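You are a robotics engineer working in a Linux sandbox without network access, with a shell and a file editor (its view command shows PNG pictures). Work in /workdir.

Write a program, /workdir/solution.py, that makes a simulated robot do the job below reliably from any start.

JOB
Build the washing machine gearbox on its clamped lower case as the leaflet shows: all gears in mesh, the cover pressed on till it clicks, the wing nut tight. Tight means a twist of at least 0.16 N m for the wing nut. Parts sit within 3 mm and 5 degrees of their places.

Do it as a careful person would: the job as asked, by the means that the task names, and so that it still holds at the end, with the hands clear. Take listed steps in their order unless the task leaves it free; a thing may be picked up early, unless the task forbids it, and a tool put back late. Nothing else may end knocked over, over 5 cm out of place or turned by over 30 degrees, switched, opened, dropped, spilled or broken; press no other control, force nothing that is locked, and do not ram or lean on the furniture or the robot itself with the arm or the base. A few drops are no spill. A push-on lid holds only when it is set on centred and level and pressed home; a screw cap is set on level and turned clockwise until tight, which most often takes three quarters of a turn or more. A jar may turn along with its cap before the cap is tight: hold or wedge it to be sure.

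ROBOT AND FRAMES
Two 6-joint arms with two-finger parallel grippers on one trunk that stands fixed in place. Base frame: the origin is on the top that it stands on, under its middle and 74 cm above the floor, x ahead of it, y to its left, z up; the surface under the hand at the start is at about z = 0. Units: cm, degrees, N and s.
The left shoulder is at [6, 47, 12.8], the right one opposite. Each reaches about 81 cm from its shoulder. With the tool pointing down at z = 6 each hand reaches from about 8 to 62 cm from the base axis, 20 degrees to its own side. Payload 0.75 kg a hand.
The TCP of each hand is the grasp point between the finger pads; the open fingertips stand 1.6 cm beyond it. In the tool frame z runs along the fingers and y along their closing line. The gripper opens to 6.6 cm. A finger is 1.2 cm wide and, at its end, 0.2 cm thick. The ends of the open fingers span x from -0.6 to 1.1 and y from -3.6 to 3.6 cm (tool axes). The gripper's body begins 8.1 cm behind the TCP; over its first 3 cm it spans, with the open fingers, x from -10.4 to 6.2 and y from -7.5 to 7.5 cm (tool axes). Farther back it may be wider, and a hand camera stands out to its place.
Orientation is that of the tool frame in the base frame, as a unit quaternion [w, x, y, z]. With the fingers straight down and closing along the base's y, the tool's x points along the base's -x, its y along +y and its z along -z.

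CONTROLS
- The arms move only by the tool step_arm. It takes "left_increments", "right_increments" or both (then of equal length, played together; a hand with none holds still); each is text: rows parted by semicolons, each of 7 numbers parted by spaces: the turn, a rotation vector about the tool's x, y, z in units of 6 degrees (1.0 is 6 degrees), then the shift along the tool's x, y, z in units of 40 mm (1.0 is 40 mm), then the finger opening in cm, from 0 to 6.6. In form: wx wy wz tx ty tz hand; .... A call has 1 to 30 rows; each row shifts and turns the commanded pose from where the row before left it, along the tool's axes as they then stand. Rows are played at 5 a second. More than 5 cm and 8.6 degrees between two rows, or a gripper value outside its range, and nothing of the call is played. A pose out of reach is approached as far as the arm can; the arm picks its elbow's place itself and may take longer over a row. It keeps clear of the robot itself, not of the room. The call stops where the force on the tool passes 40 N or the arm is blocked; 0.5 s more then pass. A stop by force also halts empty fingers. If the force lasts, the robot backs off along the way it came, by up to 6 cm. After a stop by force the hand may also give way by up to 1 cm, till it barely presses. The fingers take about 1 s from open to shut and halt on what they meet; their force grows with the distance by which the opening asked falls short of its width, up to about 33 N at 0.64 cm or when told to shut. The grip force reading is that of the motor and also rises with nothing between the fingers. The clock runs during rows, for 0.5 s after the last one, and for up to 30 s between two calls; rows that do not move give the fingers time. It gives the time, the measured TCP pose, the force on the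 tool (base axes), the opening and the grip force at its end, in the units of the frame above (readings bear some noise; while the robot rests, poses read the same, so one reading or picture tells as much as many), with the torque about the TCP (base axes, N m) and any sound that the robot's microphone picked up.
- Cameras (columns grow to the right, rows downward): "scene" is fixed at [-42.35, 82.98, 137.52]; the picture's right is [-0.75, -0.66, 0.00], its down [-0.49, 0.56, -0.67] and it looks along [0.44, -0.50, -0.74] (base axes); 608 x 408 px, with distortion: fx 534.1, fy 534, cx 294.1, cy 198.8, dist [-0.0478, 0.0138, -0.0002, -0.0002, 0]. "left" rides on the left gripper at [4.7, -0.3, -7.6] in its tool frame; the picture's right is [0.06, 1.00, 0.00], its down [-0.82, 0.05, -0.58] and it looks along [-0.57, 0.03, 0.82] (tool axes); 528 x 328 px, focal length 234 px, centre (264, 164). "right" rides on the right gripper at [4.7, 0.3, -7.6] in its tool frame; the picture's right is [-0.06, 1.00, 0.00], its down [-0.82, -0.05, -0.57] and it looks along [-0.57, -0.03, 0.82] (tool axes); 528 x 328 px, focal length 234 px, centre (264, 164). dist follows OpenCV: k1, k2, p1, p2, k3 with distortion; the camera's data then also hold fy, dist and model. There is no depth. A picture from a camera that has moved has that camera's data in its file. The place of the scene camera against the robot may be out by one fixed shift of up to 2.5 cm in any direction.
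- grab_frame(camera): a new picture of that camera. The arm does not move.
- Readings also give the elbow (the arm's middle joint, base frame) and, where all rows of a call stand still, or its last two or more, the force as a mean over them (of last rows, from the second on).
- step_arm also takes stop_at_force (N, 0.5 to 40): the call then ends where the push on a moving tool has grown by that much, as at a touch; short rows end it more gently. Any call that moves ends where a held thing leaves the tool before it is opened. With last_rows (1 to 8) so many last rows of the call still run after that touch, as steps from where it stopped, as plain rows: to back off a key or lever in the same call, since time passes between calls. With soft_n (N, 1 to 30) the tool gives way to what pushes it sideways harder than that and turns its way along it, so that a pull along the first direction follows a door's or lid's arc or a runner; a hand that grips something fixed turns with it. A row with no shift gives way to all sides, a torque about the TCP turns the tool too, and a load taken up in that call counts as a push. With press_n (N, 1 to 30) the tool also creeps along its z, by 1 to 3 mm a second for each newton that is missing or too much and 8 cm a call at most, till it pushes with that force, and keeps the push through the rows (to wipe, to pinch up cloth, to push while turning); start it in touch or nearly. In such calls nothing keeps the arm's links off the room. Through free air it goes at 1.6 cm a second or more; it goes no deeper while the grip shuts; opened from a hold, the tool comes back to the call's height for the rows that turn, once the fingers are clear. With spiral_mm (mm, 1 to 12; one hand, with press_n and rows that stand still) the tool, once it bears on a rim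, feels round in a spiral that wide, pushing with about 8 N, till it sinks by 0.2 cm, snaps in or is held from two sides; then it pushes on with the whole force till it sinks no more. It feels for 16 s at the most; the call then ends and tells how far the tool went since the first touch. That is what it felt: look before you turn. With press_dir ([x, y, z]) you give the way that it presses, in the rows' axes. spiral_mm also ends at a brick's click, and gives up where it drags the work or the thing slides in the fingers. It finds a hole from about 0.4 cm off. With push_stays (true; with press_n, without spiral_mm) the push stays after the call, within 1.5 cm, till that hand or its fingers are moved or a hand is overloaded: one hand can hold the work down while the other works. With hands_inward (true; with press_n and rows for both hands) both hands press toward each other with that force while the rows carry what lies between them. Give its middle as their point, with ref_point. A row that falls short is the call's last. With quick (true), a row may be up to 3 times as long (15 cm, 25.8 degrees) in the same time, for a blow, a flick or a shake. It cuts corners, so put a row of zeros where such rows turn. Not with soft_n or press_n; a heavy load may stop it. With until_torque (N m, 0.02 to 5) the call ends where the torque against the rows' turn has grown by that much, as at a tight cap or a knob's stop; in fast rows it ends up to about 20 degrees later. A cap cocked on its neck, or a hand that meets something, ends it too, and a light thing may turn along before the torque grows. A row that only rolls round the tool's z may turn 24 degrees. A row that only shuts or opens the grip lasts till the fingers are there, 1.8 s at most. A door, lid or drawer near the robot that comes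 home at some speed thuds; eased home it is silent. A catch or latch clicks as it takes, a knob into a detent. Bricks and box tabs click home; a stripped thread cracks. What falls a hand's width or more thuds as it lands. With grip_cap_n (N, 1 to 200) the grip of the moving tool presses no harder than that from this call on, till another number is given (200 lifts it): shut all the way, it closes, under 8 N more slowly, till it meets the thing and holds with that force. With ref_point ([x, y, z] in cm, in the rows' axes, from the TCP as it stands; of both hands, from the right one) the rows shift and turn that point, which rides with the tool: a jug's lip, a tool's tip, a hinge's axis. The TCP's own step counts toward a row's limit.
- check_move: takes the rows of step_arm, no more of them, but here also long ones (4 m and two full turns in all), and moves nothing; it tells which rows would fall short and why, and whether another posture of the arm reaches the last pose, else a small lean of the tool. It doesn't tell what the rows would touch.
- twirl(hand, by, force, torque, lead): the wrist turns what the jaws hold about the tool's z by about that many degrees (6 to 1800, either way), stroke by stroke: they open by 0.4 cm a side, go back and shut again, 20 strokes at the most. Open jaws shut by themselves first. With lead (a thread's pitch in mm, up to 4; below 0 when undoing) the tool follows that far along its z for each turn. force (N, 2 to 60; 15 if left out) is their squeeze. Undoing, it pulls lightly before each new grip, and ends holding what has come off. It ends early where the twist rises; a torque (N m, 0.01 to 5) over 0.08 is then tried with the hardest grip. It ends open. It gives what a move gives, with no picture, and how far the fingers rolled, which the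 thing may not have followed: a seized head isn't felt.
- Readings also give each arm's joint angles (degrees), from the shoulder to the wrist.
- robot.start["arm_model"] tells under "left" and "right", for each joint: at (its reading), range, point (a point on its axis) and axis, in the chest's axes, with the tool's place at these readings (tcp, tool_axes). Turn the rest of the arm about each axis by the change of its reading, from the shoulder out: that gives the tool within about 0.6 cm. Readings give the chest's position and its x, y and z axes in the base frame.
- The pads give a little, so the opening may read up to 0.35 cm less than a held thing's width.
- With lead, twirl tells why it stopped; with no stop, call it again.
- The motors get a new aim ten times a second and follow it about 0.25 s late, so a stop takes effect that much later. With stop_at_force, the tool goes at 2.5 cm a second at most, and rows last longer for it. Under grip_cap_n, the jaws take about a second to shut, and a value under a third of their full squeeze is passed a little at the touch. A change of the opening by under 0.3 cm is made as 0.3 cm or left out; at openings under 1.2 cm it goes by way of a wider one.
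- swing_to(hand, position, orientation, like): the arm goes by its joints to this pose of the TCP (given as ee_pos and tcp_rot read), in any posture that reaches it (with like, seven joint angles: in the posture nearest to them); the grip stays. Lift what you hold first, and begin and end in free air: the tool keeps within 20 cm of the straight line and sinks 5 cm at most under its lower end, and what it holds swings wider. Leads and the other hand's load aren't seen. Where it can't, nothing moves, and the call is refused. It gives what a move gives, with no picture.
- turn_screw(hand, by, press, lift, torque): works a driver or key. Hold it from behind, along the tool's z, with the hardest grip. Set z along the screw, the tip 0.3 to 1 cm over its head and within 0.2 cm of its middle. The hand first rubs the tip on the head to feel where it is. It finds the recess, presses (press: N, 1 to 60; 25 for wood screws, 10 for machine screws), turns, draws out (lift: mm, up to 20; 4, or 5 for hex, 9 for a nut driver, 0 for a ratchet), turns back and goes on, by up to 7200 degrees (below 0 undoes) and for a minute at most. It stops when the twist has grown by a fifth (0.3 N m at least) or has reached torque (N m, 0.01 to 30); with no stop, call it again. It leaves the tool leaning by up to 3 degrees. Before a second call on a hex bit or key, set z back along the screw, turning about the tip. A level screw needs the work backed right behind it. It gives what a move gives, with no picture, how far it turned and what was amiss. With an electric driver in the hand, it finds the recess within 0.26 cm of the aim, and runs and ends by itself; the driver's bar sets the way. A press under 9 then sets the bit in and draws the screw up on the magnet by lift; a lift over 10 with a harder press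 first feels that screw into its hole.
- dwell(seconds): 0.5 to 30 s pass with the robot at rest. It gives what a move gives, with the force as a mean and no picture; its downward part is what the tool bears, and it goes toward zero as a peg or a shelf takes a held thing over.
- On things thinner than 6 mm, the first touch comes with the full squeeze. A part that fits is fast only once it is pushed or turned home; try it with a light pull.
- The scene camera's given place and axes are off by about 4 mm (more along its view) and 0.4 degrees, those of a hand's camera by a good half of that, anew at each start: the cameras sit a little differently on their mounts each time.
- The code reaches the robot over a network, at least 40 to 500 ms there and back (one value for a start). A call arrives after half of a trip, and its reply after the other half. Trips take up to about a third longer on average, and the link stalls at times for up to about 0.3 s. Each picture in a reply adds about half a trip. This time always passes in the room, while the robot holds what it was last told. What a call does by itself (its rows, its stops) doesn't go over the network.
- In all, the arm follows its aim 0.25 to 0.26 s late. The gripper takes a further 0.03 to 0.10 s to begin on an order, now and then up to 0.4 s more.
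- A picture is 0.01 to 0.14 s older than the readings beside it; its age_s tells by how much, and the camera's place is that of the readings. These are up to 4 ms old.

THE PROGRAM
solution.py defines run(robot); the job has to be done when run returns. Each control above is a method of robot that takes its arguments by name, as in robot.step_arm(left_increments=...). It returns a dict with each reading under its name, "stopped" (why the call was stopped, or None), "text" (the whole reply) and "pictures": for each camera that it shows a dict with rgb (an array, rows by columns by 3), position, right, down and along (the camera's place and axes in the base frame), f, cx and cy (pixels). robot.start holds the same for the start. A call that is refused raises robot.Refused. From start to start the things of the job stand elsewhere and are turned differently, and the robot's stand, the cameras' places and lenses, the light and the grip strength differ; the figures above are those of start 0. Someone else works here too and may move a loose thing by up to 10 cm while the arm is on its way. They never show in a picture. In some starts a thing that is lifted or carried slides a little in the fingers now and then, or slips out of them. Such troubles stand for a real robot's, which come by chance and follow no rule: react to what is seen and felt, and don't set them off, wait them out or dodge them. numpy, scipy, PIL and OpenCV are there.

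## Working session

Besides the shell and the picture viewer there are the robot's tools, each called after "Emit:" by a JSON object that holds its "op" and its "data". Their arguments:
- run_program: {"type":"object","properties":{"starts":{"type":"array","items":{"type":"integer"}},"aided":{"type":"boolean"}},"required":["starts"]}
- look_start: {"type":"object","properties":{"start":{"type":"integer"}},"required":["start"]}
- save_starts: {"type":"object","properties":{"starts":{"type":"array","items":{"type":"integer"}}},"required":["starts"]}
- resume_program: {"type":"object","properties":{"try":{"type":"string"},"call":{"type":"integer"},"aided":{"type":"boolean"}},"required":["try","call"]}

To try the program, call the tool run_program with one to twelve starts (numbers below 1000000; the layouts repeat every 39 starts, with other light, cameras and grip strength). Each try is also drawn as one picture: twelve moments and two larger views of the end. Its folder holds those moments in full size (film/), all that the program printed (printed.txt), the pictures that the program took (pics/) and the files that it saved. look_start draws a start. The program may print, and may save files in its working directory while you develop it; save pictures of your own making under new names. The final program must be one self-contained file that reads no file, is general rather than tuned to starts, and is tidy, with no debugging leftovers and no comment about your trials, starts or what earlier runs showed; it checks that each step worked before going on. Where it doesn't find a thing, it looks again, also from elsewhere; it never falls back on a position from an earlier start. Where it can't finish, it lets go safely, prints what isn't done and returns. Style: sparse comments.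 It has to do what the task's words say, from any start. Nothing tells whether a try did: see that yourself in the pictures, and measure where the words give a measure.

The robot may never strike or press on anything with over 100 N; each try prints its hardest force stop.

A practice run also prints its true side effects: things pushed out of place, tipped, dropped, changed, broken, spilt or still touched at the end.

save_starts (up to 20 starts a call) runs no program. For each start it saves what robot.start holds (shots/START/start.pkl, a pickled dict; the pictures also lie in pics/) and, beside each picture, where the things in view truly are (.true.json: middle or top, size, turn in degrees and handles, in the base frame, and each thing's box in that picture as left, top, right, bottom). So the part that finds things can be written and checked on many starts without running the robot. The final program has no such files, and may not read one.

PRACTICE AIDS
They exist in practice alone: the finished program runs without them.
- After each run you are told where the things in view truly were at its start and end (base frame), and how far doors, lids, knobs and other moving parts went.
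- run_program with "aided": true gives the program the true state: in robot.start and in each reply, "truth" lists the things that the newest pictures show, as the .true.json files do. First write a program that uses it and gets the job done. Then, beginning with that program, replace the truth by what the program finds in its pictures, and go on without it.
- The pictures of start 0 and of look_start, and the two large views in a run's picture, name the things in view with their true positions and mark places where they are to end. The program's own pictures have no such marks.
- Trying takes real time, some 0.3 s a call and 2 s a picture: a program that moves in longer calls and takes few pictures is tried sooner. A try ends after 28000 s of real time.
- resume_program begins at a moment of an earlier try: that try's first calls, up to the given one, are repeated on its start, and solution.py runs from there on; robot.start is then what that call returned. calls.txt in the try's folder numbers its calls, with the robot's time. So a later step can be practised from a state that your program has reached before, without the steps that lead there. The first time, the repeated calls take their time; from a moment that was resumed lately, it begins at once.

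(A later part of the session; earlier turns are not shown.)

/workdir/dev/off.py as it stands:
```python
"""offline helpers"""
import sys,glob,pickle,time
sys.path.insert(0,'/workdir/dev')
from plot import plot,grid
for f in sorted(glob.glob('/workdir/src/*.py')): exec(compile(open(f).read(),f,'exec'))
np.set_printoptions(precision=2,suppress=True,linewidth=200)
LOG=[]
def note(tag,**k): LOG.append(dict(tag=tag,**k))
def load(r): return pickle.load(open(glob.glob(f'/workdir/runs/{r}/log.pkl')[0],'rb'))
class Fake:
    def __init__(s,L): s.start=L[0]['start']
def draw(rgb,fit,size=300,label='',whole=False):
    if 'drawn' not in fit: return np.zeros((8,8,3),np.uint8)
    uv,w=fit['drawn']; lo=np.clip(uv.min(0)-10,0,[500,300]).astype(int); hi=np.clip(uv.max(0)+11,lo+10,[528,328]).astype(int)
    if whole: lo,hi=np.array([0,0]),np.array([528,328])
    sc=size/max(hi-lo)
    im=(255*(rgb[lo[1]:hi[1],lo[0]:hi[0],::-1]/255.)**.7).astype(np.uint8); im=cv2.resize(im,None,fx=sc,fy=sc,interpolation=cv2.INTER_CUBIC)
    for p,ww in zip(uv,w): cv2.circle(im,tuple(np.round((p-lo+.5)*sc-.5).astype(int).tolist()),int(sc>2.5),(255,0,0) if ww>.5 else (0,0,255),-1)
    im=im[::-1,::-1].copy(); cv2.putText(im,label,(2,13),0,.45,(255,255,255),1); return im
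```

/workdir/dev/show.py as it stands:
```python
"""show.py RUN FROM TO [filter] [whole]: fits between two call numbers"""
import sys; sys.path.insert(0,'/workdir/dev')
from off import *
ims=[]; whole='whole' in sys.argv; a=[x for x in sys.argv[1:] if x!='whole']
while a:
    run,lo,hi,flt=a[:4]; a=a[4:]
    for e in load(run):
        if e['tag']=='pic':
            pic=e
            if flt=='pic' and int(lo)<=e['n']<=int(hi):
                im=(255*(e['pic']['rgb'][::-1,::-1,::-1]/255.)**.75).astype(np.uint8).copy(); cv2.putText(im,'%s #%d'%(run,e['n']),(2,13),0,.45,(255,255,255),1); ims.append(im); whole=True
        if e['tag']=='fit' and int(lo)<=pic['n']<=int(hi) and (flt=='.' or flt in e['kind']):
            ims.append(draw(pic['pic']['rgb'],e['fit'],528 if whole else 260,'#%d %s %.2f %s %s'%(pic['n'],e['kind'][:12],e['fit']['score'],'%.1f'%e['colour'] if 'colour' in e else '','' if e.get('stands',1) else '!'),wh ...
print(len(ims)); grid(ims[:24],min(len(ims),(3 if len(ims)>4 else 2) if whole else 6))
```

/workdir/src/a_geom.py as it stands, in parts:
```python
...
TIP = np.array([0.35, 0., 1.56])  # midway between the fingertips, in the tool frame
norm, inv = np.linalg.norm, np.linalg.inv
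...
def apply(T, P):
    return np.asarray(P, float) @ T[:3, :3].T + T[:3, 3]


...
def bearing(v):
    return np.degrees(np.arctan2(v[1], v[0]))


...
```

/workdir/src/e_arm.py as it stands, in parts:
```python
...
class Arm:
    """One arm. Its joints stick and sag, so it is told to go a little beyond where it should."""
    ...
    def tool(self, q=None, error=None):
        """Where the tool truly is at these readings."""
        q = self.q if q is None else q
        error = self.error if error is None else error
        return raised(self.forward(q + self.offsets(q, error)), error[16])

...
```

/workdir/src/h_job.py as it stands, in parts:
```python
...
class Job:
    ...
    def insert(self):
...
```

Emit:
{"op": "run_program", "data": {"starts": [0,1,2,3,4,5,6,7,8,9,10,11], "aided": true}}

```text
start 0: the program ran to its end; ended at 610 s after 279 calls; force stops 0; side effects: gb ring is still touched; picture: runs/014_start0/film.png
truly, at the start (base frame, cm): planet carrier middle [31.4, 9.4, 1.6], turned -66.0 degrees; planet gear middle [29.1, 20.6, 1.2], turned -68.0 degrees; planet gear middle [30.4, -2.4, 1.2], turned -14.0 degrees; planet gear middle [14.5, 9.4, 1.2], turned 40.0 degrees; planet gear middle [27.4, -12.6, 1.2], turned 21.0 degrees; sun gear shaft middle [19.9, -0.1, 4.0], turned -171.0 degrees; ring gear middle [45.6, 26.4, 0.8], turned 55.0 degrees; belt pulley middle [27.4, -23.2, 1.1], turned -93.0 degrees; gearbox cover middle [40.1, -29.2, 1.4], turned -98.0 degrees; wing nut middle [18.8, -27.0, 1.1], turned -15.0 degrees; leaflet middle [62.6, -7.0, 13.3], turned -88.0 degrees; buzzer middle [42.7, 45.5, 1.8], turned -90.0 degrees; white relay middle [37.7, 46.7, 1.9], turned -90.0 degrees
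truly, at the end (base frame, cm): planet carrier middle [38.7, -6.0, 3.8], turned -90.0 degrees; planet gear middle [38.7, -9.0, 4.2], turned -89.0 degrees; planet gear middle [35.7, -6.0, 4.2], turned -30.0 degrees; planet gear middle [41.8, -6.0, 4.2], turned 0.0 degrees; planet gear middle [38.7, -3.0, 4.2], turned 0.0 degrees; sun gear shaft middle [38.7, -6.0, 7.0], turned -178.0 degrees; ring gear middle [38.7, -6.0, 6.1], turned 90.0 degrees; belt pulley middle [27.4, -23.2, 1.1], turned -93.0 degrees; gearbox cover middle [40.1, -29.2, 1.4], turned -98.0 degrees; wing nut middle [18.8, -27.0, 1.1], turned -15.0 degrees; leaflet middle [62.6, -7.0, 13.3], turned -88.0 degrees; buzzer middle [42.7, 45.5, 1.8], turned -90.0 degrees; white relay middle [37.7, 46.7, 1.9], turned -90.0 degrees; control card middle [42.7, 51.0, 2.5], turned -90.0 degrees; rectifier module middle [37.7, 53.0, 2.1], turned -90.0 degrees; ceramic fuse middle [32.7, 52.5, 2.1], turned -90.0 degrees
EXC SystemError('still held')
wall 589 cpu 72 pics 73

start 1: the program ran to its end; ended at 595 s after 251 calls; force stops 0; side effects: none; picture: runs/014_start1/film.png
truly, at the start (base frame, cm): planet carrier middle [44.9, 16.6, 1.6], turned 95.0 degrees; planet gear middle [19.8, -10.4, 1.2], turned -31.0 degrees; planet gear middle [11.4, 18.1, 1.2], turned 34.0 degrees; planet gear middle [15.4, 2.2, 1.2], turned 160.0 degrees; planet gear middle [47.2, 2.5, 1.2], turned 26.0 degrees; sun gear shaft middle [34.5, 11.7, 4.0], turned 57.0 degrees; ring gear middle [53.7, 32.2, 0.8], turned -108.0 degrees; belt pulley middle [20.5, -31.3, 1.1], turned 173.0 degrees; gearbox cover middle [47.3, -23.4, 1.4], turned -96.0 degrees; wing nut middle [36.7, -40.8,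 1.1], turned -121.0 degrees; leaflet middle [64.8, -1.2, 13.3], turned -90.0 degrees; white relay middle [37.7, 46.7, 1.9], turned -90.0 degrees; buzzer middle [42.7, 45.5, 1.8], turned -90.0 degrees; ceramic fuse middle [32.7, 52.5, 2.1], turned -90.0 degrees; control card middle [42.7, 51.0, 2.5], turned -90.0 degrees; rectifier module middle [37.7, 53.0, 2.1], turned -90.0 degrees
truly, at the end (base frame, cm): planet carrier middle [38.7, -6.0, 3.8], turned 0.0 degrees; planet gear middle [38.7, -2.9, 4.2], turned -64.0 degrees; planet gear middle [38.8, -8.9, 4.2], turned -1.0 degrees; planet gear middle [41.8, -6.0, 4.2], turned 145.0 degrees; planet gear middle [35.7, -6.0, 4.2], turned 29.0 degrees; sun gear shaft middle [22.5, -2.5, 1.2], turned 96.0 degrees; ring gear middle [53.7, 32.2, 0.8], turned -108.0 degrees; belt pulley middle [20.5, -31.3, 1.1], turned 173.0 degrees; gearbox cover middle [47.3, -23.4, 1.4], turned -96.0 degrees; wing nut middle [36.7, -40.8, 1.1], turned -121.0 degrees; buzzer middle [42.7, 45.5, 1.8], turned -90.0 degrees; white relay middle [37.7, 46.7, 1.9], turned -90.0 degrees; control card middle [42.7, 51.0, 2.5], turned -90.0 degrees; rectifier module middle [37.7, 53.0, 2.1], turned -90.0 degrees; pink parts block middle [37.7, 52.5, 1.2], turned -90.0 degrees; black film capacitor middle [42.7, 58.0, 2.5], turned -90.0 degrees
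EXC SystemError('lost')
wall 546 cpu 72 pics 77

start 2: the program ran to its end; ended at 1253 s after 521 calls; force stops 0; side effects: gb nut is still touched; picture: runs/014_start2/film.png
truly, at the start (base frame, cm): planet carrier middle [35.6, 18.0, 1.6], turned 169.0 degrees; planet gear middle [22.0, 5.6, 1.2], turned -46.0 degrees; planet gear middle [14.9, 15.3, 1.2], turned 108.0 degrees; planet gear middle [14.8, -17.2, 1.2], turned 92.0 degrees; planet gear middle [47.9, 1.5, 1.2], turned 53.0 degrees; sun gear shaft middle [20.0, -3.1, 4.0], turned 140.0 degrees; ring gear middle [47.7, 32.1, 0.8], turned 162.0 degrees; belt pulley middle [40.8, -39.7, 1.1], turned -130.0 degrees; gearbox cover middle [35.6, -23.0, 1.4], turned 75.0 degrees; wing nut middle [13.6, -23.1, 1.1], turned -51.0 degrees; white relay middle [37.7, 46.7, 1.9], turned -90.0 degrees; buzzer middle [42.7, 45.5, 1.8], turned -90.0 degrees; control card middle [42.7, 51.0, 2.5], turned -90.0 degrees; ceramic fuse middle [32.7, 52.5, 2.1], turned -90.0 degrees; rectifier module middle [37.7, 53.0, 2.1], turned -90.0 degrees; pink parts block middle [37.7, 52.5, 1.2], turned -90.0 degrees
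truly, at the end (base frame, cm): planet carrier middle [38.7, -6.0, 3.8], turned 84.0 degrees; planet gear middle [39.1, -3.0, 4.2], turned -39.0 degrees; sun gear shaft middle [38.6, -6.0, 7.1], turned 80.0 degrees; ring gear middle [38.7, -6.0, 3.8], turned 91.0 degrees; belt pulley middle [38.6, -6.1, 8.8], turned -150.0 degrees; gearbox cover middle [38.7, -6.0, 6.1], turned 90.0 degrees; wing nut middle [38.6, -6.1, 11.0], turned -176.0 degrees; buzzer middle [42.7, 45.5, 1.8], turned -90.0 degrees; white relay middle [37.7, 46.7, 1.9], turned -90.0 degrees; control card middle [42.7, 51.0, 2.5], turned -90.0 degrees; leaflet middle [64.7, -4.7, 13.3], turned -90.0 degrees; rectifier module middle [37.7, 53.0, 2.1], turned -90.0 degrees; pink parts block middle [37.7, 52.5, 1.2], turned -90.0 degrees; ceramic fuse middle [32.7, 52.5, 2.1], turned -90.0 degrees; black film capacitor middle [42.7, 58.0, 2.5], turned -90.0 degrees; blue can capacitor middle [37.7, 58.7, 2.4], turned -90.0 degrees
wall 1255 cpu 120 pics 137

start 3: the program ran to its end; ended at 915 s after 410 calls; force stops 0; side effects: gb nut is still touched; picture: runs/014_start3/film.png
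truly, at the start (base frame, cm): planet carrier middle [17.2, -6.9, 1.6], turned 21.0 degrees; planet gear middle [7.4, -10.0, 1.2], turned 127.0 degrees; planet gear middle [27.7, -4.0, 1.2], turned -81.0 degrees; planet gear middle [23.7, 12.5, 1.2], turned 138.0 degrees; planet gear middle [37.0, -24.9, 1.2], turned -138.0 degrees; sun gear shaft middle [15.5, 15.1, 4.0], turned 112.0 degrees; ring gear middle [43.3, 12.5, 0.8], turned -21.0 degrees; belt pulley middle [12.1, -29.1, 1.1], turned -165.0 degrees; gearbox cover middle [32.0, -40.2, 1.4], turned 8.0 degrees; wing nut middle [16.9, -17.8, 1.1], turned 158.0 degrees; buzzer middle [32.7, 30.5, 1.8], turned -90.0 degrees; leaflet middle [53.8, -21.0, 13.3], turned -90.0 degrees; white relay middle [27.7, 31.7, 1.9], turned -90.0 degrees; control card middle [32.7, 36.0, 2.5], turned -90.0 degrees; pink parts block middle [27.7, 37.5, 1.2], turned -90.0 degrees
truly, at the end (base frame, cm): planet carrier middle [28.7, -21.0, 3.8], turned -6.0 degrees; planet gear middle [29.1, -18.0, 4.2], turned -70.0 degrees; planet gear middle [25.7, -20.6, 4.2], turned 140.0 degrees; planet gear middle [31.7, -21.4, 4.2], turned -69.0 degrees; sun gear shaft middle [28.7, -21.0, 7.0], turned 50.0 degrees; ring gear middle [28.7, -21.0, 3.8], turned -89.0 degrees; belt pulley middle [28.7, -21.0, 8.7], turned 135.0 degrees; gearbox cover middle [28.7, -21.0, 6.1], turned 101.0 degrees; wing nut middle [28.7, -21.0, 10.9], turned 6.0 degrees; black film capacitor middle [32.7, 43.0, 2.5], turned -90.0 degrees; control card middle [32.7, 36.0, 2.5], turned -90.0 degrees; leaflet middle [53.8, -21.0, 13.3], turned -90.0 degrees; blue can capacitor middle [27.7, 43.7, 2.4], turned -90.0 degrees; buzzer middle [32.7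, 30.5, 1.8], turned -90.0 degrees; rectifier module middle [27.7, 38.0, 2.1], turned -90.0 degrees; pink parts block middle [27.7, 37.5, 1.2], turned -90.0 degrees
wall 1099 cpu 106 pics 116

start 4: the program ran to its end; ended at 204 s after 83 calls; force stops 0; side effects: none; picture: runs/014_start4/film.png
truly, at the start (base frame, cm): planet carrier middle [19.1, -18.3, 1.6], turned 96.0 degrees; planet gear middle [21.8, -7.0, 1.2], turned -151.0 degrees; planet gear middle [31.0, 0.0, 1.2], turned 17.0 degrees; planet gear middle [25.0, 2.1, 1.2], turned 95.0 degrees; planet gear middle [37.1, -12.0, 1.2], turned -135.0 degrees; sun gear shaft middle [28.1, -13.3, 4.0], turned 78.0 degrees; ring gear middle [47.6, 5.7, 0.8], turned 80.0 degrees; belt pulley middle [35.2, -60.0, 1.1], turned 55.0 degrees; gearbox cover middle [36.7, -42.4, 1.4], turned 139.0 degrees; wing nut middle [22.1, -52.3, 1.1], turned 6.0 degrees; blue can capacitor middle [37.7, 38.7, 2.4], turned -90.0 degrees; black film capacitor middle [42.7, 38.0, 2.5], turned -90.0 degrees; rectifier module middle [37.7, 33.0, 2.1], turned -90.0 degrees; control card middle [42.7, 31.0, 2.5], turned -90.0 degrees; ceramic fuse middle [32.7, 32.5, 2.1], turned -90.0 degrees; pink parts block middle [37.7, 32.5, 1.2], turned -90.0 degrees
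truly, at the end (base frame, cm): planet carrier middle [38.7, -26.0, 3.8], turned 90.0 degrees; planet gear middle [21.8, -7.0, 1.2], turned -151.0 degrees; planet gear middle [31.0, 0.0, 1.2], turned 17.0 degrees; planet gear middle [25.0, 2.1, 1.2], turned 95.0 degrees; planet gear middle [41.7, -26.0, 4.2], turned -128.0 degrees; sun gear shaft middle [28.1, -13.3, 4.0], turned 78.0 degrees; ring gear middle [47.6, 5.7, 0.8], turned 80.0 degrees; belt pulley middle [35.2, -60.0, 1.1], turned 55.0 degrees; gearbox cover middle [36.7, -42.4, 1.4], turned 139.0 degrees; wing nut middle [22.1, -52.3, 1.1], turned 6.0 degrees; leaflet middle [62.4, -27.2, 13.3], turned -97.0 degrees; black film capacitor middle [42.7, 38.0, 2.5], turned -90.0 degrees; blue can capacitor middle [37.7, 38.7, 2.4], turned -90.0 degrees; rectifier module middle [37.7, 33.0, 2.1], turned -90.0 degrees; control card middle [42.7, 31.0, 2.5], turned -90.0 degrees; ceramic fuse middle [32.7, 32.5, 2.1], turned -90.0 degrees
EXC SystemError('lost')
wall 300 cpu 49 pics 29

start 5: the program ran to its end; ended at 748 s after 315 calls; force stops 0; side effects: gb lid is still touched; picture: runs/014_start5/film.png
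truly, at the start (base frame, cm): planet carrier middle [42.2, 1.4, 1.6], turned 82.0 degrees; planet gear middle [31.7, 9.6, 1.2], turned 72.0 degrees; planet gear middle [39.0, 11.1, 1.2], turned -69.0 degrees; planet gear middle [29.3, -25.1, 1.2], turned 99.0 degrees; planet gear middle [11.7, -11.5, 1.2], turned -146.0 degrees; sun gear shaft middle [28.4, -0.8, 4.0], turned 111.0 degrees; ring gear middle [41.9, 23.2, 0.8], turned -4.0 degrees; belt pulley middle [25.8, -38.8, 1.1], turned -24.0 degrees; gearbox cover middle [45.8, -35.7, 1.4], turned -90.0 degrees; wing nut middle [47.7, -24.8, 1.1], turned -127.0 degrees; buzzer middle [42.7, 35.5, 1.8], turned -90.0 degrees; white relay middle [37.7, 36.7, 1.9], turned -90.0 degrees; leaflet middle [64.0, -22.8, 13.3], turned -91.0 degrees; control card middle [42.7, 41.0, 2.5], turned -90.0 degrees; pink parts block middle [37.7, 42.5, 1.2], turned -90.0 degrees
truly, at the end (base frame, cm): sun gear shaft middle [38.7, -16.1, 7.0], turned 87.0 degrees; ring gear middle [38.7, -16.0, 3.8], turned -90.0 degrees; gearbox cover middle [38.6, -16.1, 7.0], turned -82.0 degrees; wing nut middle [47.7, -24.8, 1.1], turned -127.0 degrees; control card middle [42.7, 41.0, 2.5], turned -90.0 degrees; rectifier module middle [37.7, 43.0, 2.1], turned -90.0 degrees; black film capacitor middle [42.7, 48.0, 2.5], turned -90.0 degrees; white relay middle [37.7, 36.7, 1.9], turned -90.0 degrees; buzzer middle [42.7, 35.5, 1.8], turned -90.0 degrees; blue can capacitor middle [37.7, 48.7, 2.4], turned -90.0 degrees; ceramic fuse middle [32.7, 42.5, 2.1], turned -90.0 degrees; pink parts block middle [37.7, 42.5, 1.2], turned -90.0 degrees; leaflet middle [64.0, -22.8, 13.3], turned -91.0 degrees; leaflet middle [63.8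, 68.0, 13.3], turned -90.0 degrees
EXC SystemError('still held')
wall 835 cpu 83 pics 86

start 6: the program ran to its end; ended at 962 s after 424 calls; force stops 0; side effects: gb nut is still touched; picture: runs/014_start6/film.png
truly, at the start (base frame, cm): planet carrier middle [22.7, -28.2, 1.6], turned 107.0 degrees; planet gear middle [29.7, -4.5, 1.2], turned 104.0 degrees; planet gear middle [32.7, 1.9, 1.2], turned -176.0 degrees; planet gear middle [38.3, 1.4, 1.2], turned -154.0 degrees; planet gear middle [19.1, -4.5, 1.2], turned -92.0 degrees; sun gear shaft middle [12.3, 8.3, 4.0], turned 168.0 degrees; ring gear middle [47.4, 17.6, 0.8], turned 70.0 degrees; belt pulley middle [26.0, -57.7, 1.1], turned -99.0 degrees; gearbox cover middle [40.1, -42.7, 1.4], turned -73.0 degrees; wing nut middle [18.3, -37.6, 1.1], turned 61.0 degrees; blue can capacitor middle [37.7, 43.7, 2.4], turned -90.0 degrees; black film capacitor middle [42.7, 43.0, 2.5], turned -90.0 degrees; rectifier module middle [37.7, 38.0, 2.1], turned -90.0 degrees; control card middle [42.7, 36.0, 2.5], turned -90.0 degrees; ceramic fuse middle [32.7, 37.5, 2.1], turned -90.0 degrees; pink parts block middle [37.7, 37.5, 1.2], turned -90.0 degrees
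truly, at the end (base frame, cm): planet carrier middle [38.7, -21.0, 3.8], turned 84.0 degrees; planet gear middle [35.7, -20.6, 4.2], turned 171.0 degrees; planet gear middle [39.1, -18.0, 4.2], turned -99.0 degrees; sun gear shaft middle [38.7, -21.0, 7.0], turned 108.0 degrees; ring gear middle [38.7, -21.0, 3.8], turned 91.0 degrees; belt pulley middle [38.7, -21.0, 8.7], turned -74.0 degrees; gearbox cover middle [38.7, -21.0, 6.1], turned -90.0 degrees; wing nut middle [38.7, -21.0, 10.9], turned 4.0 degrees; control card middle [42.7, 36.0, 2.5], turned -90.0 degrees; rectifier module middle [37.7, 38.0, 2.1], turned -90.0 degrees; leaflet middle [63.0, -18.8, 13.3], turned -92.0 degrees; white relay middle [37.7, 31.7, 1.9], turned -90.0 degrees; pink parts block middle [37.7, 37.5, 1.2], turned -90.0 degrees; ceramic fuse middle [32.7, 37.5, 2.1], turned -90.0 degrees; buzzer middle [42.7, 30.5, 1.8], turned -90.0 degrees; leaflet middle [63.8, 63.0, 13.3], turned -90.0 degrees
wall 1100 cpu 112 pics 124

start 7: the program ran to its end; ended at 1035 s after 466 calls; force stops 0; side effects: gb nut is still touched; picture: runs/014_start7/film.png
truly, at the start (base frame, cm): planet carrier middle [40.9, 4.2, 1.6], turned 84.0 degrees; planet gear middle [32.8, 14.4, 1.2], turned -18.0 degrees; planet gear middle [19.3, -12.2, 1.2], turned -117.0 degrees; planet gear middle [30.5, 30.7, 1.2], turned -175.0 degrees; planet gear middle [18.4, -5.9, 1.2], turned -45.0 degrees; sun gear shaft middle [16.6, 1.5, 4.0], turned -136.0 degrees; ring gear middle [46.3, 29.3, 0.8], turned -178.0 degrees; belt pulley middle [15.9, -27.2, 1.1], turned 75.0 degrees; gearbox cover middle [33.4, -32.6, 1.4], turned -116.0 degrees; wing nut middle [30.8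, 1.1, 1.1], turned 153.0 degrees; leaflet middle [59.4, -9.1, 13.3], turned -90.0 degrees; buzzer middle [37.7, 40.5, 1.8], turned -90.0 degrees; white relay middle [32.7, 41.7, 1.9], turned -90.0 degrees; control card middle [37.7, 46.0, 2.5], turned -90.0 degrees
truly, at the end (base frame, cm): planet carrier middle [33.7, -11.0, 3.8], turned 84.0 degrees; planet gear middle [34.1, -8.0, 4.2], turned -39.0 degrees; sun gear shaft middle [33.6, -11.0, 7.1], turned 169.0 degrees; ring gear middle [33.7, -11.0, 3.8], turned 91.0 degrees; belt pulley middle [33.5, -11.0, 8.8], turned 16.0 degrees; gearbox cover middle [33.7, -11.0, 6.1], turned -90.0 degrees; wing nut middle [33.5, -11.0, 11.0], turned -1.0 degrees; leaflet middle [59.4, -9.1, 13.3], turned -90.0 degrees; black film capacitor middle [37.7, 53.0, 2.5], turned -90.0 degrees; pink parts block middle [32.7, 47.5, 1.2], turned -90.0 degrees; leaflet middle [58.8, 73.0, 13.3], turned -90.0 degrees
wall 1144 cpu 117 pics 127

start 8: the program ran to its end; ended at 1031 s after 457 calls; force stops 0; side effects: gb nut is still touched; picture: runs/014_start8/film.png
truly, at the start (base frame, cm): planet carrier middle [38.7, 11.3, 1.6], turned 0.0 degrees; planet gear middle [37.2, -0.6, 1.2], turned -177.0 degrees; planet gear middle [23.6, 3.1, 1.2], turned -27.0 degrees; planet gear middle [17.8, -15.9, 1.2], turned 152.0 degrees; planet gear middle [14.5, 5.4, 1.2], turned -114.0 degrees; sun gear shaft middle [26.5, 20.1, 4.0], turned -128.0 degrees; ring gear middle [40.7, 29.1, 0.8], turned 88.0 degrees; belt pulley middle [24.7, -52.7, 1.1], turned 47.0 degrees; gearbox cover middle [6.9, -26.7, 1.4], turned -80.0 degrees; wing nut middle [43.1, -30.0, 1.1], turned 130.0 degrees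; leaflet middle [58.8, -11.0, 13.3], turned -90.0 degrees; buzzer middle [37.7, 40.5, 1.8], turned -90.0 degrees; white relay middle [32.7, 41.7, 1.9], turned -90.0 degrees; control card middle [37.7, 46.0, 2.5], turned -90.0 degrees; pink parts block middle [32.7, 47.5, 1.2], turned -90.0 degrees; blue can capacitor middle [32.7, 53.7, 2.4], turned -90.0 degrees
truly, at the end (base frame, cm): planet carrier middle [33.7, -11.0, 3.8], turned -6.0 degrees; planet gear middle [34.1, -8.0, 4.2], turned 171.0 degrees; planet gear middle [30.7, -10.6, 4.2], turned -98.0 degrees; sun gear shaft middle [33.7, -11.0, 7.3], turned 139.0 degrees; ring gear middle [33.7, -11.0, 3.8], turned 91.0 degrees; belt pulley middle [33.8, -11.1, 9.0], turned 75.0 degrees; gearbox cover middle [33.7, -11.0, 6.0], turned -90.0 degrees; wing nut middle [33.7, -11.1, 11.2], turned -173.0 degrees; buzzer middle [37.7, 40.5, 1.8], turned -90.0 degrees; control card middle [37.7, 46.0, 2.5], turned -90.0 degrees; white relay middle [32.7, 41.7, 1.9], turned -90.0 degrees; leaflet middle [58.8, -11.0, 13.3], turned -90.0 degrees; rectifier module middle [32.7, 48.0, 2.1], turned -90.0 degrees; black film capacitor middle [37.7, 53.0, 2.5], turned -90.0 degrees; pink parts block middle [32.7, 47.5, 1.2], turned -90.0 degrees; blue can capacitor middle [32.7, 53.7, 2.4], turned -90.0 degrees
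wall 1117 cpu 114 pics 126

start 9: the program ran to its end; ended at 681 s after 321 calls; force stops 1, the hardest at 47 N; side effects: gb lid is still touched; picture: runs/014_start9/film.png
truly, at the start (base frame, cm): planet carrier middle [28.1, -6.7, 1.6], turned -142.0 degrees; planet gear middle [26.9, -33.9, 1.2], turned -79.0 degrees; planet gear middle [19.1, -29.7, 1.2], turned 39.0 degrees; planet gear middle [26.1, 14.8, 1.2], turned -125.0 degrees; planet gear middle [17.5, -1.4, 1.2], turned 30.0 degrees; sun gear shaft middle [21.3, -20.3, 4.0], turned -161.0 degrees; ring gear middle [42.2, 18.0, 0.8], turned 165.0 degrees; belt pulley middle [30.6, -57.2, 1.1], turned 95.0 degrees; gearbox cover middle [36.8, -39.5, 1.4], turned -94.0 degrees; wing nut middle [9.3, -31.6, 1.1], turned 170.0 degrees; leaflet middle [57.7, -13.7, 13.3], turned -90.0 degrees; buzzer middle [37.7, 30.5, 1.8], turned -90.0 degrees; white relay middle [32.7, 31.7, 1.9], turned -90.0 degrees; control card middle [37.7, 36.0, 2.5], turned -90.0 degrees; rectifier module middle [32.7, 38.0, 2.1], turned -90.0 degrees; pink parts block middle [32.7, 37.5, 1.2], turned -90.0 degrees
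truly, at the end (base frame, cm): planet carrier middle [33.7, -21.0, 3.8], turned 180.0 degrees; planet gear middle [33.8, -18.0, 4.2], turned -60.0 degrees; planet gear middle [30.8, -21.0, 4.2], turned -148.0 degrees; sun gear shaft middle [33.9, -21.1, 7.1], turned 177.0 degrees; ring gear middle [34.3, -21.0, 5.0], turned 85.0 degrees; belt pulley middle [30.6, -57.2, 1.1], turned 95.0 degrees; gearbox cover middle [33.9, -21.1, 7.2], turned -84.0 degrees; wing nut middle [9.3, -31.6, 1.1], turned 170.0 degrees; control card middle [37.7, 36.0, 2.5], turned -90.0 degrees; leaflet middle [57.7, -13.7, 13.3], turned -90.0 degrees; rectifier module middle [32.7, 38.0, 2.1], turned -90.0 degrees; buzzer middle [37.7, 30.5, 1.8], turned -90.0 degrees; pink parts block middle [32.7, 37.5, 1.2], turned -90.0 degrees; white relay middle [32.7, 31.7, 1.9], turned -90.0 degrees; ceramic fuse middle [27.7, 37.5, 2.1], turned -90.0 degrees; leaflet middle [58.8, 63.0, 13.3], turned -90.0 degrees
EXC SystemError('still held')
wall 875 cpu 77 pics 76

start 10: the program ran to its end; ended at 1042 s after 510 calls; force stops 0; side effects: gb nut is still touched; picture: runs/014_start10/film.png
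truly, at the start (base frame, cm): planet carrier middle [44.9, 7.2, 1.6], turned -93.0 degrees; planet gear middle [36.2, 9.5, 1.2], turned 75.0 degrees; planet gear middle [15.4, 12.2, 1.2], turned 11.0 degrees; planet gear middle [18.2, -4.3, 1.2], turned -39.0 degrees; planet gear middle [22.4, 7.2, 1.2], turned 156.0 degrees; sun gear shaft middle [29.9, 25.9, 4.0], turned 122.0 degrees; ring gear middle [48.3, 23.9, 0.8], turned -113.0 degrees; belt pulley middle [13.1, -31.7, 1.1], turned -143.0 degrees; gearbox cover middle [41.1, -33.1, 1.4], turned -102.0 degrees; wing nut middle [30.9, -8.4, 1.1], turned -128.0 degrees; leaflet middle [61.9, -13.5, 13.3], turned -90.0 degrees; white relay middle [37.7, 41.7, 1.9], turned -90.0 degrees; buzzer middle [42.7, 40.5, 1.8], turned -90.0 degrees; control card middle [42.7, 46.0, 2.5], turned -90.0 degrees; rectifier module middle [37.7, 48.0, 2.1], turned -90.0 degrees; pink parts block middle [37.7, 47.5, 1.2], turned -90.0 degrees
truly, at the end (base frame, cm): planet carrier middle [38.7, -11.0, 3.8], turned -96.0 degrees; planet gear middle [35.7, -10.6, 4.2], turned -10.0 degrees; sun gear shaft middle [38.7, -11.0, 7.0], turned 20.0 degrees; ring gear middle [38.7, -11.0, 3.8], turned -89.0 degrees; belt pulley middle [38.7, -11.0, 8.7], turned 164.0 degrees; gearbox cover middle [38.7, -11.0, 6.1], turned -90.0 degrees; wing nut middle [38.7, -11.1, 10.9], turned -151.0 degrees; control card middle [42.7, 46.0, 2.5], turned -90.0 degrees; leaflet middle [61.9, -13.5, 13.3], turned -90.0 degrees; buzzer middle [42.7, 40.5, 1.8], turned -90.0 degrees; white relay middle [37.7, 41.7, 1.9], turned -90.0 degrees; rectifier module middle [37.7, 48.0, 2.1], turned -90.0 degrees; black film capacitor middle [42.7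, 53.0, 2.5], turned -90.0 degrees; pink parts block middle [37.7, 47.5, 1.2], turned -90.0 degrees; ceramic fuse middle [32.7, 47.5, 2.1], turned -90.0 degrees; blue can capacitor middle [37.7, 53.7, 2.4], turned -90.0 degrees
wall 1184 cpu 121 pics 139

start 11: the program ran to its end; ended at 323 s after 147 calls; force stops 0; side effects: none; picture: runs/014_start11/film.png
truly, at the start (base frame, cm): planet carrier middle [2.7, 20.6, 1.6], turned 170.0 degrees; planet gear middle [33.2, 19.1, 1.2], turned 94.0 degrees; planet gear middle [18.7, -11.2, 1.2], turned 22.0 degrees; planet gear middle [15.2, 1.7, 1.2], turned 74.0 degrees; planet gear middle [16.3, 9.8, 1.2], turned -100.0 degrees; sun gear shaft middle [35.6, 7.6, 4.0], turned -29.0 degrees; ring gear middle [21.4, 30.1, 0.8], turned 7.0 degrees; belt pulley middle [23.1, -48.1, 1.1], turned 120.0 degrees; gearbox cover middle [23.2, -26.5, 1.4], turned 104.0 degrees; wing nut middle [37.2, -0.8, 1.1], turned 87.0 degrees; leaflet middle [54.5, -7.8, 13.3], turned -92.0 degrees; buzzer middle [32.7, 45.5, 1.8], turned -90.0 degrees; white relay middle [27.7, 46.7, 1.9], turned -90.0 degrees; control card middle [32.7, 51.0, 2.5], turned -90.0 degrees; rectifier module middle [27.7, 53.0, 2.1], turned -90.0 degrees; ceramic fuse middle [22.7, 52.5, 2.1], turned -90.0 degrees
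truly, at the end (base frame, cm): planet carrier middle [28.7, -6.0, 3.8], turned 90.0 degrees; planet gear middle [33.2, 19.1, 1.2], turned 94.0 degrees; planet gear middle [28.7, -3.0, 4.2], turned 31.0 degrees; planet gear middle [31.7, -5.9, 4.2], turned 82.0 degrees; planet gear middle [25.7, -6.0, 4.2], turned 34.0 degrees; sun gear shaft middle [35.6, 7.6, 4.0], turned -29.0 degrees; ring gear middle [21.4, 30.1, 0.8], turned 7.0 degrees; belt pulley middle [23.1, -48.1, 1.1], turned 120.0 degrees; gearbox cover middle [23.2, -26.5, 1.4], turned 104.0 degrees; wing nut middle [37.2, -0.8, 1.1], turned 87.0 degrees; buzzer middle [32.7, 45.5, 1.8], turned -90.0 degrees; control card middle [32.7, 51.0, 2.5], turned -90.0 degrees; white relay middle [27.7, 46.7, 1.9], turned -90.0 degrees; rectifier module middle [27.7, 53.0, 2.1], turned -90.0 degrees; leaflet middle [54.5, -7.8, 13.3], turned -92.0 degrees; pink parts block middle [27.7, 52.5, 1.2], turned -90.0 degrees
EXC SystemError('lost')
wall 379 cpu 54 pics 49
```

```bash
cd /workdir; for d in $(ls -d runs/014_* | sort -V); do echo "--- $d"; grep -h "TROUBLE\|dropped\|not found\|heard\|Error\|misses \[.\+\]" $d/say.txt | cut -c1-170 | uniq -f2 | head -12; done
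```

```text
--- runs/014_start0
[278 608s] TROUBLE the ring gear does not go in
    raise SystemError('still held') #dbg
SystemError: still held
--- runs/014_start1
[158 376s] TROUBLE the fingers did not close on the planet gear as they should
[162 383s] TROUBLE the planet gear is not where it was
[238 560s] TROUBLE the right arm stopped: stopped in row 9 (right hand): the held thing left the tool; the commanded pose is now the measured one
[239 561s] dropped sun gear shaft from [37.78 -5.24  6.36] case [38.42 -5.48]
[243 568s] not found [([22.5, -2.5, 1.2], 102)]
    raise SystemError('lost') #dbg
SystemError: lost
--- runs/014_start2
[168 423s] TROUBLE the fingers did not close on the planet gear as they should
[185 459s] TROUBLE the right arm stopped: stopped in row 14 (right hand): the held thing left the tool; the commanded pose is now the measured one
[186 460s] dropped planet gear from [33.18 -2.98  6.57] case [38.64 -5.76]
[268 641s] TROUBLE the left arm stopped: stopped in row 4 (left hand): the held thing left the tool; the commanded pose is now the measured one
[269 642s] dropped ring gear from [46.91 31.8   4.63] case [38.62 -5.73]
--- runs/014_start3
--- runs/014_start4
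[20 68s] survey misses ['belt pulley']
[70 171s] TROUBLE the right arm stopped: stopped in row 9 (right hand): the held thing left the tool; the commanded pose is now the measured one
[71 172s] dropped planet gear from [ 42.2  -25.95   3.69] case [ 39.01 -26.05]
[75 179s] not found [([21.8, -7.0, 1.2], 0), ([31.0, 0.0, 1.2], 0), ([25.0, 2.1, 1.2], 0), ([41.7, -26.0, 4.2], 0)]
    raise SystemError('lost') #dbg
SystemError: lost
--- runs/014_start5
[233 554s] TROUBLE the cover is not where it was
[314 747s] TROUBLE the cover does not go in
    raise SystemError('still held') #dbg
SystemError: still held
--- runs/014_start6
--- runs/014_start7
--- runs/014_start8
[194 434s] TROUBLE the ring gear is not where it was
[283 625s] TEXT None ['heard: snap']
--- runs/014_start9
[320 680s] TROUBLE the right arm stopped: stopped in row 3 (right hand): the force on the tool passed its limit at 47 N (the readings are from after the stop); the comman
    raise SystemError('still held') #dbg
SystemError: still held
--- runs/014_start10
[138 290s] TROUBLE the fingers did not close on the planet gear as they should
--- runs/014_start11
[134 292s] TROUBLE the right arm stopped: stopped in row 5 (right hand): the held thing left the tool; the commanded pose is now the measured one
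[135 293s] dropped planet gear from [25.31 -5.96  4.1 ] case [28.26 -6.03]
[139 300s] not found [([33.2, 19.1, 1.2], 0), ([28.7, -3.0, 4.2], 0), ([31.7, -5.9, 4.2], 0), ([25.7, -6.0, 4.2], 0)]
    raise SystemError('lost') #dbg
SystemError: lost
```

```bash
cd /workdir && for s in 3 8; do echo "--- $s"; sed -n '/checkpoint tighten/,$p' runs/014_start$s/say.txt | sed 's/^\[[0-9]* [0-9]*s\]//; s/sun gear/S/; s/gearbox /C/; s/wing nut/N/; s/[()'"'"',]//g' | cut -c1-75 | awk '/seated/{printf "%s %s |",$3,$NF; next} /^ \[/{printf "%s",$0; next} {print}' ; done; for s in 2 6 7 10; do grep ' step' runs/014_start$s/say.txt | awk '{printf "%s ",$5}'; echo; done
```

```text
--- 3
 ==== checkpoint tighten
0.80 0.21] | [S 3.0 71.0 C 4.8 101.0 N 10.5 -92.0] stroke 0 [-0.12 0.11 0.05] [3.2 5.0 0.0]
0.77 ] | [S 3.0 71.0 C 4.8 101.0 N 10.5 179.0] stroke 1 [-0.1 0.15 0.05] [2.9 4.8 -0.2]
0.77 -0.09] | [S 3.0 71.0 C 4.8 101.0 N 10.4 -6.0] stroke 2 [-0.1 0.13 0.02] [3.4 3.5 1.1]
0.75 -0.03] | [S 3.0 71.0 C 4.8 101.0 N 10.4 176.0] stroke 3 [-0.14 0.11 0.03] [2.7 4.5 0.3]
0.76 -0.07] | [S 3.0 71.0 C 4.8 101.0 N 10.3 -2.0] stroke 4 [0.08 -0.1 0.07] [3.2 3.9 0.3]
0.76 -0.05] | [S 3.0 71.0 C 4.8 101.0 N 10.2 173.0] stroke 5 [-0.01 0.04 0.03] [4.7 3.2 0.0]
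0.75 -0.07] | [S 3.0 71.0 C 4.8 101.0 N 10.2 -4.0] stroke 6 [-0.12 0.18 0.05] [3.7 3.8 0.7]
0.74 -0.04] | [S 3.0 71.0 C 4.8 101.0 N 10.1 178.0] stroke 7 [-0.1 0.17 0.04] [5.2 4.7 -0.2]
0.76 -0.07] | [S 3.0 71.0 C 4.8 101.0 N 10.1 -7.0] stroke 8 [-0.16 0.07 0.08] [3.4 4.9 -0.6]
0.75 -0.07] | [S 3.0 71.0 C 4.8 101.0 N 10.0 176.0] stroke 9 [-0.07 0.02 0.08] [2.6 4.7 -0.9]
0.79 -0.07] | [S 3.0 71.0 C 4.8 101.0 N 9.9 -5.0] stroke 10 [-0.13 0.19 0.04] [3.4 4.3 -0.1]
0.78 -0.05] | [S 3.0 71.0 C 4.8 101.0 N 9.9 173.0] TEXT stopped in row 19 right hand: the torque grew by the amount asked; th
  step 1 0.3 q6 69.9 lag 0.96 w 2.46 [3.0 66.0 9.8 33.0]
  step 2 0.25 q6 72.4 lag 1.36 w 2.46 [3.0 65.0 9.8 30.0]
  step 3 0.28 q6 75.8 lag 1.07 w 2.50 [3.0 64.0 9.8 27.0]
  step 4 0.33 q6 78.6 lag 1.33 w 2.50 [3.0 63.0 9.8 25.0]
  step 5 0.3 q6 81.2 lag 1.54 w 2.53 [3.0 63.0 9.8 22.0]
  step 6 0.31 q6 84.7 lag 1.08 w 2.53 [3.0 63.0 9.8 19.0]
  step 7 0.44 q6 86.8 lag 2.05 w 2.53 [3.0 61.0 9.8 17.0]
  step 8 0.51 q6 89.3 lag 2.50 w 2.53 [3.0 59.0 9.8 14.0]
  step 9 0.61 q6 91.7 lag 3.20 w 2.53 [3.0 57.0 9.8 12.0]
  step 10 0.76 q6 94.4 lag 3.31 w 2.53 [3.0 54.0 9.8 10.0]
  step 11 0.94 q6 96.8 lag 4.10 w 2.56 [3.0 52.0 9.8 8.0]
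  step 12 1.24 q6 99.0 lag 4.98 w 2.56 [3.0 50.0 9.8 6.0]
--- 8
 ==== checkpoint tighten
0.78 -0.06] | [S 3.0 162.0 C 4.6 -90.0 N 10.5 89.0] stroke 0 [-0.04 -0.06 0.06] [4.7 6.0 -1.4]
0.74 ] | [S 3.0 161.0 C 4.6 -90.0 N 10.5 -1.0] stroke 1 [-0.14 0.06 0.03] [4.8 5.7 -0.6]
0.75 -0.09] | [S 3.0 161.0 C 4.6 -90.0 N 10.4 174.0] stroke 2 [0.03 -0.06 0.04] [4.4 7.0 -0.2]
0.75 -0.05] | [S 3.0 161.0 C 4.6 -90.0 N 10.4 -4.0] stroke 3 [-0.13 0.06 0.05] [5.9 7.9 1.3]
0.73 -0.06] | [S 3.0 161.0 C 4.6 -90.0 N 10.3 178.0] stroke 4 [0.0 0.01 0.02] [2.8 5.1 -1.2]
0.75 -0.05] | [S 3.0 161.0 C 4.6 -90.0 N 10.3 0.0] stroke 5 [0.07 -0.05 0.05] [2.4 5.1 -2.4]
0.73 -0.05] | [S 3.0 161.0 C 4.6 -90.0 N 10.2 174.0] stroke 6 [-0.14 0.12 0.04] [5.4 8.0 0.5]
0.72 -0.05] | [S 3.0 161.0 C 4.6 -90.0 N 10.1 -5.0] stroke 7 [-0.11 0.0 0.06] [5.7 8.7 1.1]
0.72 -0.08] | [S 3.0 161.0 C 4.6 -90.0 N 10.1 177.0] stroke 8 [-0.15 0.05 0.02] [4.1 7.0 -0.3]
0.73 -0.06] | [S 3.0 161.0 C 4.6 -90.0 N 10.0 -2.0] stroke 9 [0.1 -0.09 0.06] [4.6 6.0 -0.3]
0.73 -0.04] | [S 3.0 161.0 C 4.6 -90.0 N 9.9 175.0] stroke 10 [-0.17 0.05 0.07] [4.7 6.1 0.8]
0.71 -0.05] | [S 3.0 161.0 C 4.6 -90.0 N 9.9 -7.0] TEXT stopped in row 18 right hand: the torque grew by the amount asked; th
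  step 1 0.25 q6 66.4 lag 1.36 w 2.44 [3.0 155.0 9.9 -145.0]
  step 2 0.26 q6 69.4 lag 1.22 w 2.47 [3.1 154.0 9.9 -147.0]
  step 3 0.29 q6 72.6 lag 1.16 w 2.47 [3.1 154.0 10.0 -150.0]
  step 4 0.32 q6 75.4 lag 1.42 w 2.47 [3.2 153.0 10.0 -153.0]
  step 5 0.33 q6 78.2 lag 1.52 w 2.47 [3.2 153.0 10.0 -156.0]
  step 6 0.33 q6 81.4 lag 1.36 w 2.50 [3.2 153.0 10.0 -158.0]
  step 7 0.43 q6 84.0 lag 1.76 w 2.50 [3.3 151.0 10.1 -161.0]
  step 8 0.5 q6 86.4 lag 2.47 w 2.52 [3.3 149.0 10.1 -163.0]
  step 9 0.65 q6 89.1 lag 2.66 w 2.52 [3.3 147.0 10.1 -165.0]
  step 10 0.73 q6 91.8 lag 3.06 w 2.52 [3.3 144.0 10.1 -168.0]
  step 11 0.95 q6 94.0 lag 3.78 w 2.55 [3.3 142.0 10.1 -170.0]
  step 12 1.13 q6 96.1 lag 4.70 w 2.55 [3.3 141.0 10.1 -171.0]
  step 13 1.37 q6 98.4 lag 5.41 w 2.57 [3.3 139.0 10.1 -173.0]
0.2 0.21 0.29 0.31 0.32 0.29 0.37 0.43 0.56 0.68 0.76 0.99 1.21 
0.24 0.29 0.3 0.25 0.35 0.28 0.42 0.55 0.67 0.78 0.99 1.15 1.43 
0.16 0.19 0.26 0.32 0.32 0.4 0.49 0.69 0.85 1.02 1.3 
0.25 0.26 0.29 0.34 0.29 0.32 0.4 0.53 0.63 0.85 1.01 1.21 
```

```bash
cd /workdir && for s in 3 6 8; do grep 'push' runs/014_start$s/say.txt | cut -d' ' -f3- | tr '\n' ';'; echo; done; for s in 1 2 10; do grep -B2 'did not close' runs/014_start$s/say.txt | head -2| cut -c1-160; done; for s in 0 5; do echo "--- $s"; grep -v '^ \|^$' runs/014_start$s/say.txt | tail -n 28 | grep -v 'checkp\|Trace\|Error' | cut -c1-110 | awk 'NR<=13 || NR%4==0'; done
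```

```text
push 8 0.32 [-3.9, -3.4, 21.4];push 14 0.23 [-2.9, -1.0, 28.3];push 20 0.21 [-3.9, -2.9, 28.0];push 25 0.14 [-4.0, -1.7, 28.4];
push 8 0.06 [-5.8, -3.7, 13.9];push 14 0.05 [-1.9, -1.3, 21.7];push 20 0.02 [-0.2, 0.5, 23.8];push 25 -0.08 [1.3, 2.1, 22.4];
push 8 0.11 [-2.4, -0.6, 16.6];push 14 0.10 [-9.8, -10.8, 16.6];push 20 -0.11 [-2.4, -2.3, 21.5];push 25 -0.37 [-7.1, -7.7, 24.4];
[157 374s] grasp planet gear right miss [-0.   -0.06  0.05] q [86. 52. 48. -4. 58.  7.] {T [0.59 0.03 0.  ] yaw 13 tilt 0/0.0 foot 0.0}
[158 376s] width 0.00
[167 421s] grasp planet gear right miss [0.09 0.01 0.12] q [81. 52. 44.  1. 69.  3.] {T [0.3  0.11 0.  ] yaw 13 tilt 0/0.0 foot 0.0}
[168 423s] width 0.00
[137 288s] grasp planet gear right miss [0.06 0.07 0.26] q [64. 56. 36. -4. 70.  6.] {T [ 0.58 -0.04  0.  ] yaw 15 tilt 0/0.0 foot 0.0}
[138 290s] width 0.00
--- 0
[214 466s] grasp ring gear right miss [-0.04  0.07  0.03] q [71. 30. 87. -1. 62. 51.] {T [0.13 0.04 0.  ] yaw 
[215 467s] width 1.09
[217 470s] held 0.71 [ 0.71 -0.16 -1.03  0.01 -0.06 -0.03] {T [0.1  0.01 0.08] yaw 1 tilt 0/0.6 foot 1.4}
[219 475s] line up [-0.05 -0.06  0.42] {T [0.23 0.1  0.02] yaw 1 tilt 0/0.4 foot 11.8}
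[221 478s] line up [-0.07  0.09 -0.04] {T [ 0.17  0.19 -0.  ] yaw 1 tilt 1/0.5 foot 11.2}
[224 484s] line up [0.05 0.15 0.42] {T [ 0.25  0.13 -0.03] yaw 1 tilt 1/0.4 foot 6.3}
[226 487s] line up [-0.03  0.    0.05] {T [0.23 0.17 0.06] yaw 1 tilt 1/0.1 foot 5.9}
[227 492s] lower 2.00 -> 2.51 [-0.31 -0.57  0.21  0.09 -0.15] [4.4, 5.2, 2.9]
[233 504s] lower 2.00 -> 2.49 [-0.46 -0.51  0.36  0.04 -0.07] [5.8, 6.6, 3.4]
[238 515s] lower 2.00 -> 2.56 [-0.48 -0.75 -0.3   0.2  -0.17] [5.7, 6.0, 1.9]
[243 526s] lower 2.00 -> 2.50 [-0.27 -0.67 -0.05  0.13 -0.14] [4.5, 6.0, -0.3]
[246 533s] lower 2.00 -> 2.54 [-0.52 -0.65  0.21  0.23 -0.08] [7.3, 7.4, 3.5]
[249 540s] lower 2.00 -> 2.53 [-0.63 -0.69  0.2   0.11 -0.09] [7.9, 7.3, 3.9]
[261 568s] lower 2.00 -> 2.43 [-0.34 -0.2   0.09  0.12 -0.04] [5.0, 5.0, 0.4]
[274 599s] lower 2.00 -> 2.58 [-0.31 -0.56  0.33  0.16 -0.11] [6.8, 6.1, -0.5]
During handling of the above exception, another exception occurred:
--- 5
[249 590s] grasp cover right miss [ 0.01 -0.05 -0.01] q [ 22.  12. 113.  -1.  55. -10.] {T [ 0.08 -0.04  0.05]
[250 592s] width 2.64
[252 594s] held 0.82 [ 0.18 -0.13 -0.13  0.02 -0.03 -0.03] {T [0.1  0.04 0.01] yaw 0 tilt 0/0.2 foot 1.2}
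[254 600s] line up [-0.06 -0.08  0.43] {T [ 0.09 -0.04  0.02] yaw 0 tilt 0/0.4 foot 11.7}
[256 602s] line up [ 0.01 -0.02 -0.07] {T [0.03 0.01 0.02] yaw 0 tilt 0/0.1 foot 11.3}
[257 607s] lower 5.80 -> 5.60 [-0.25  0.1   0.15 -0.07 -0.08] [1.5, 2.4, 0.6]
[259 613s] lower 2.40 -> 2.27 [-0.1  -0.01  0.15 -0.03 -0.02] [-1.4, -1.2, -0.4]
[262 620s] lower 0.40 -> 0.99 [ 0.49  0.49 -0.02 -0.07  0.1 ] [-1.9, -2.6, 9.3]
[267 632s] lower 0.40 -> 0.98 [ 0.52  0.38  0.2  -0.11  0.03] [-0.3, -0.1, 14.6]
[270 640s] lower 0.40 -> 0.98 [ 0.55  0.26  0.09 -0.02  0.12] [-2.8, -5.4, 9.0]
[274 649s] lower 0.40 -> 0.96 [ 0.5   0.49  0.2  -0.18  0.05] [0.7, 0.6, 12.3]
[276 655s] lower 0.40 -> 0.96 [ 0.58  0.15  0.21 -0.02  0.05] [-5.2, -6.2, 9.8]
[279 662s] lower 0.40 -> 0.94 [ 0.63  0.4  -0.05 -0.17  0.09] [0.9, -0.3, 12.2]
[293 696s] lower 0.40 -> 0.94 [ 0.61  0.52  0.09 -0.21  0.13] [-3.5, -2.8, 8.1]
[311 739s] lower 0.40 -> 0.88 [ 0.3   0.32  0.21 -0.05  0.08] [0.7, -0.8, 14.8]
During handling of the above exception, another exception occurred:
```

```bash
cd /workdir && cat > tmp/h6.py <<'E'
import sys; sys.path.insert(0,'dev')
from off import *
out={}
for d in sorted(glob.glob('runs/014_*')+glob.glob('runs/011_*')):
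    L=load(d[5:]); rb=Fake(L); arms={n:Arm(rb,n) for n in('right','left')}
    cur=None
    for e in L:
        if e['tag']=='pic': pic=e
        if e['tag']=='view':
            v=e
            if e['load'] is None: cur=None
        if e['tag']=='call' and cur is not None and e['arm']==v['arm'] and ' 0.00000' == e['options'].get(e['arm']+'_increments','')[-8:]: cur['w'].append(e['reply'][e['arm']+'_width'])
        if e['tag']=='fit' and e['kind'].startswith('held'):
            k=e['kind'][5:]; A=arms[v['arm']]; T=A.tool(v['q'],v['error'])
            c=[t for t in pic['truth'] if k in t['name']]
            if not c: continue
            t=min(c,key=lambda t:norm(t['centre']-T[:3,3]))
            if cur is None: cur=dict(f=[],w=[v['width']],tip=apply(inv(e['fit']['pose'])@T,TIP),x=apply(inv(T)@e['fit']['pose'],[0,0,2])[0]); out.setdefault(k,[]).append(cur)
            cur['f'].append((bearing(-T[:3,0])-t['yaw'])%180)
for k in ('cover','planet gear','belt pulley','sun gear shaft'):
    P=45 if 'plan' in k else 180
    print(k,' | '.join('%.0f>%.0f w%.2f>%.2f'%(c['f'][0]%P,c['f'][-1]%P,c['w'][0],c['w'][-1]) for c in sorted(out[k][:28 if 'plan' in k else 10],key=lambda c:c['f'][0]%P)))
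E
python3 tmp/h6.py; python3 dev/show.py 014_start1 155 162 pic 014_start10 134 142 pic
```

```text
cover 75>67 w2.65>2.54 | 105>105 w2.64>2.64 | 120>120 w2.64>2.56 | 120>120 w2.62>2.55 | 136>136 w2.74>2.74 | 136>135 w2.74>2.74 | 151>151 w2.65>2.63 | 165>164 w2.62>2.53 | 165>166 w2.63>2.60
planet gear 0>9 w1.68>1.65 | 1>1 w1.68>1.68 | 1>35 w1.66>1.64 | 14>14 w1.63>1.58 | 14>15 w1.58>1.58 | 15>15 w1.60>1.60 | 15>15 w1.60>1.60 | 15>16 w1.60>1.56 | 16>22 w1.60>1.57 | 16>22 w1.61>1.59 | 16>17 w1.60>1.57 | 20>21 w1.57>1.55 | 20>22 w1.56>1.56 | 21>22 w1.55>1.55 | 21>22 w1.57>1.57 | 22>22 w1.56>1.56 | 22>22 w1.56>0.00 | 26>24 w1.59>1.56 | 30>30 w1.62>1.58 | 30>29 w1.60>1.56 | 30>25 w1.60>1.60 | 31>30 w1.60>1.60 | 31>31 w1.62>1.58 | 43>43 w1.68>1.68 | 43>43 w1.68>1.68 | 44>44 w1.68>1.68 | 45>44 w1.68>1.68 | 45>44 w1.68>0.00
belt pulley 27>28 w2.77>2.74 | 53>54 w2.85>2.85 | 63>63 w2.76>2.73 | 118>118 w2.76>2.70 | 137>137 w2.89>2.89 | 145>145 w2.85>2.85 | 171>170 w2.84>2.79
sun gear shaft 14>14 w1.08>1.08 | 16>16 w1.10>0.00 | 61>61 w1.10>1.10 | 64>63 w1.09>1.09 | 66>65 w1.09>1.09 | 74>74 w1.08>1.08 | 106>106 w1.08>1.08 | 136>136 w1.08>1.08 | 149>149 w1.09>1.09 | 167>167 w1.08>1.08
3
```

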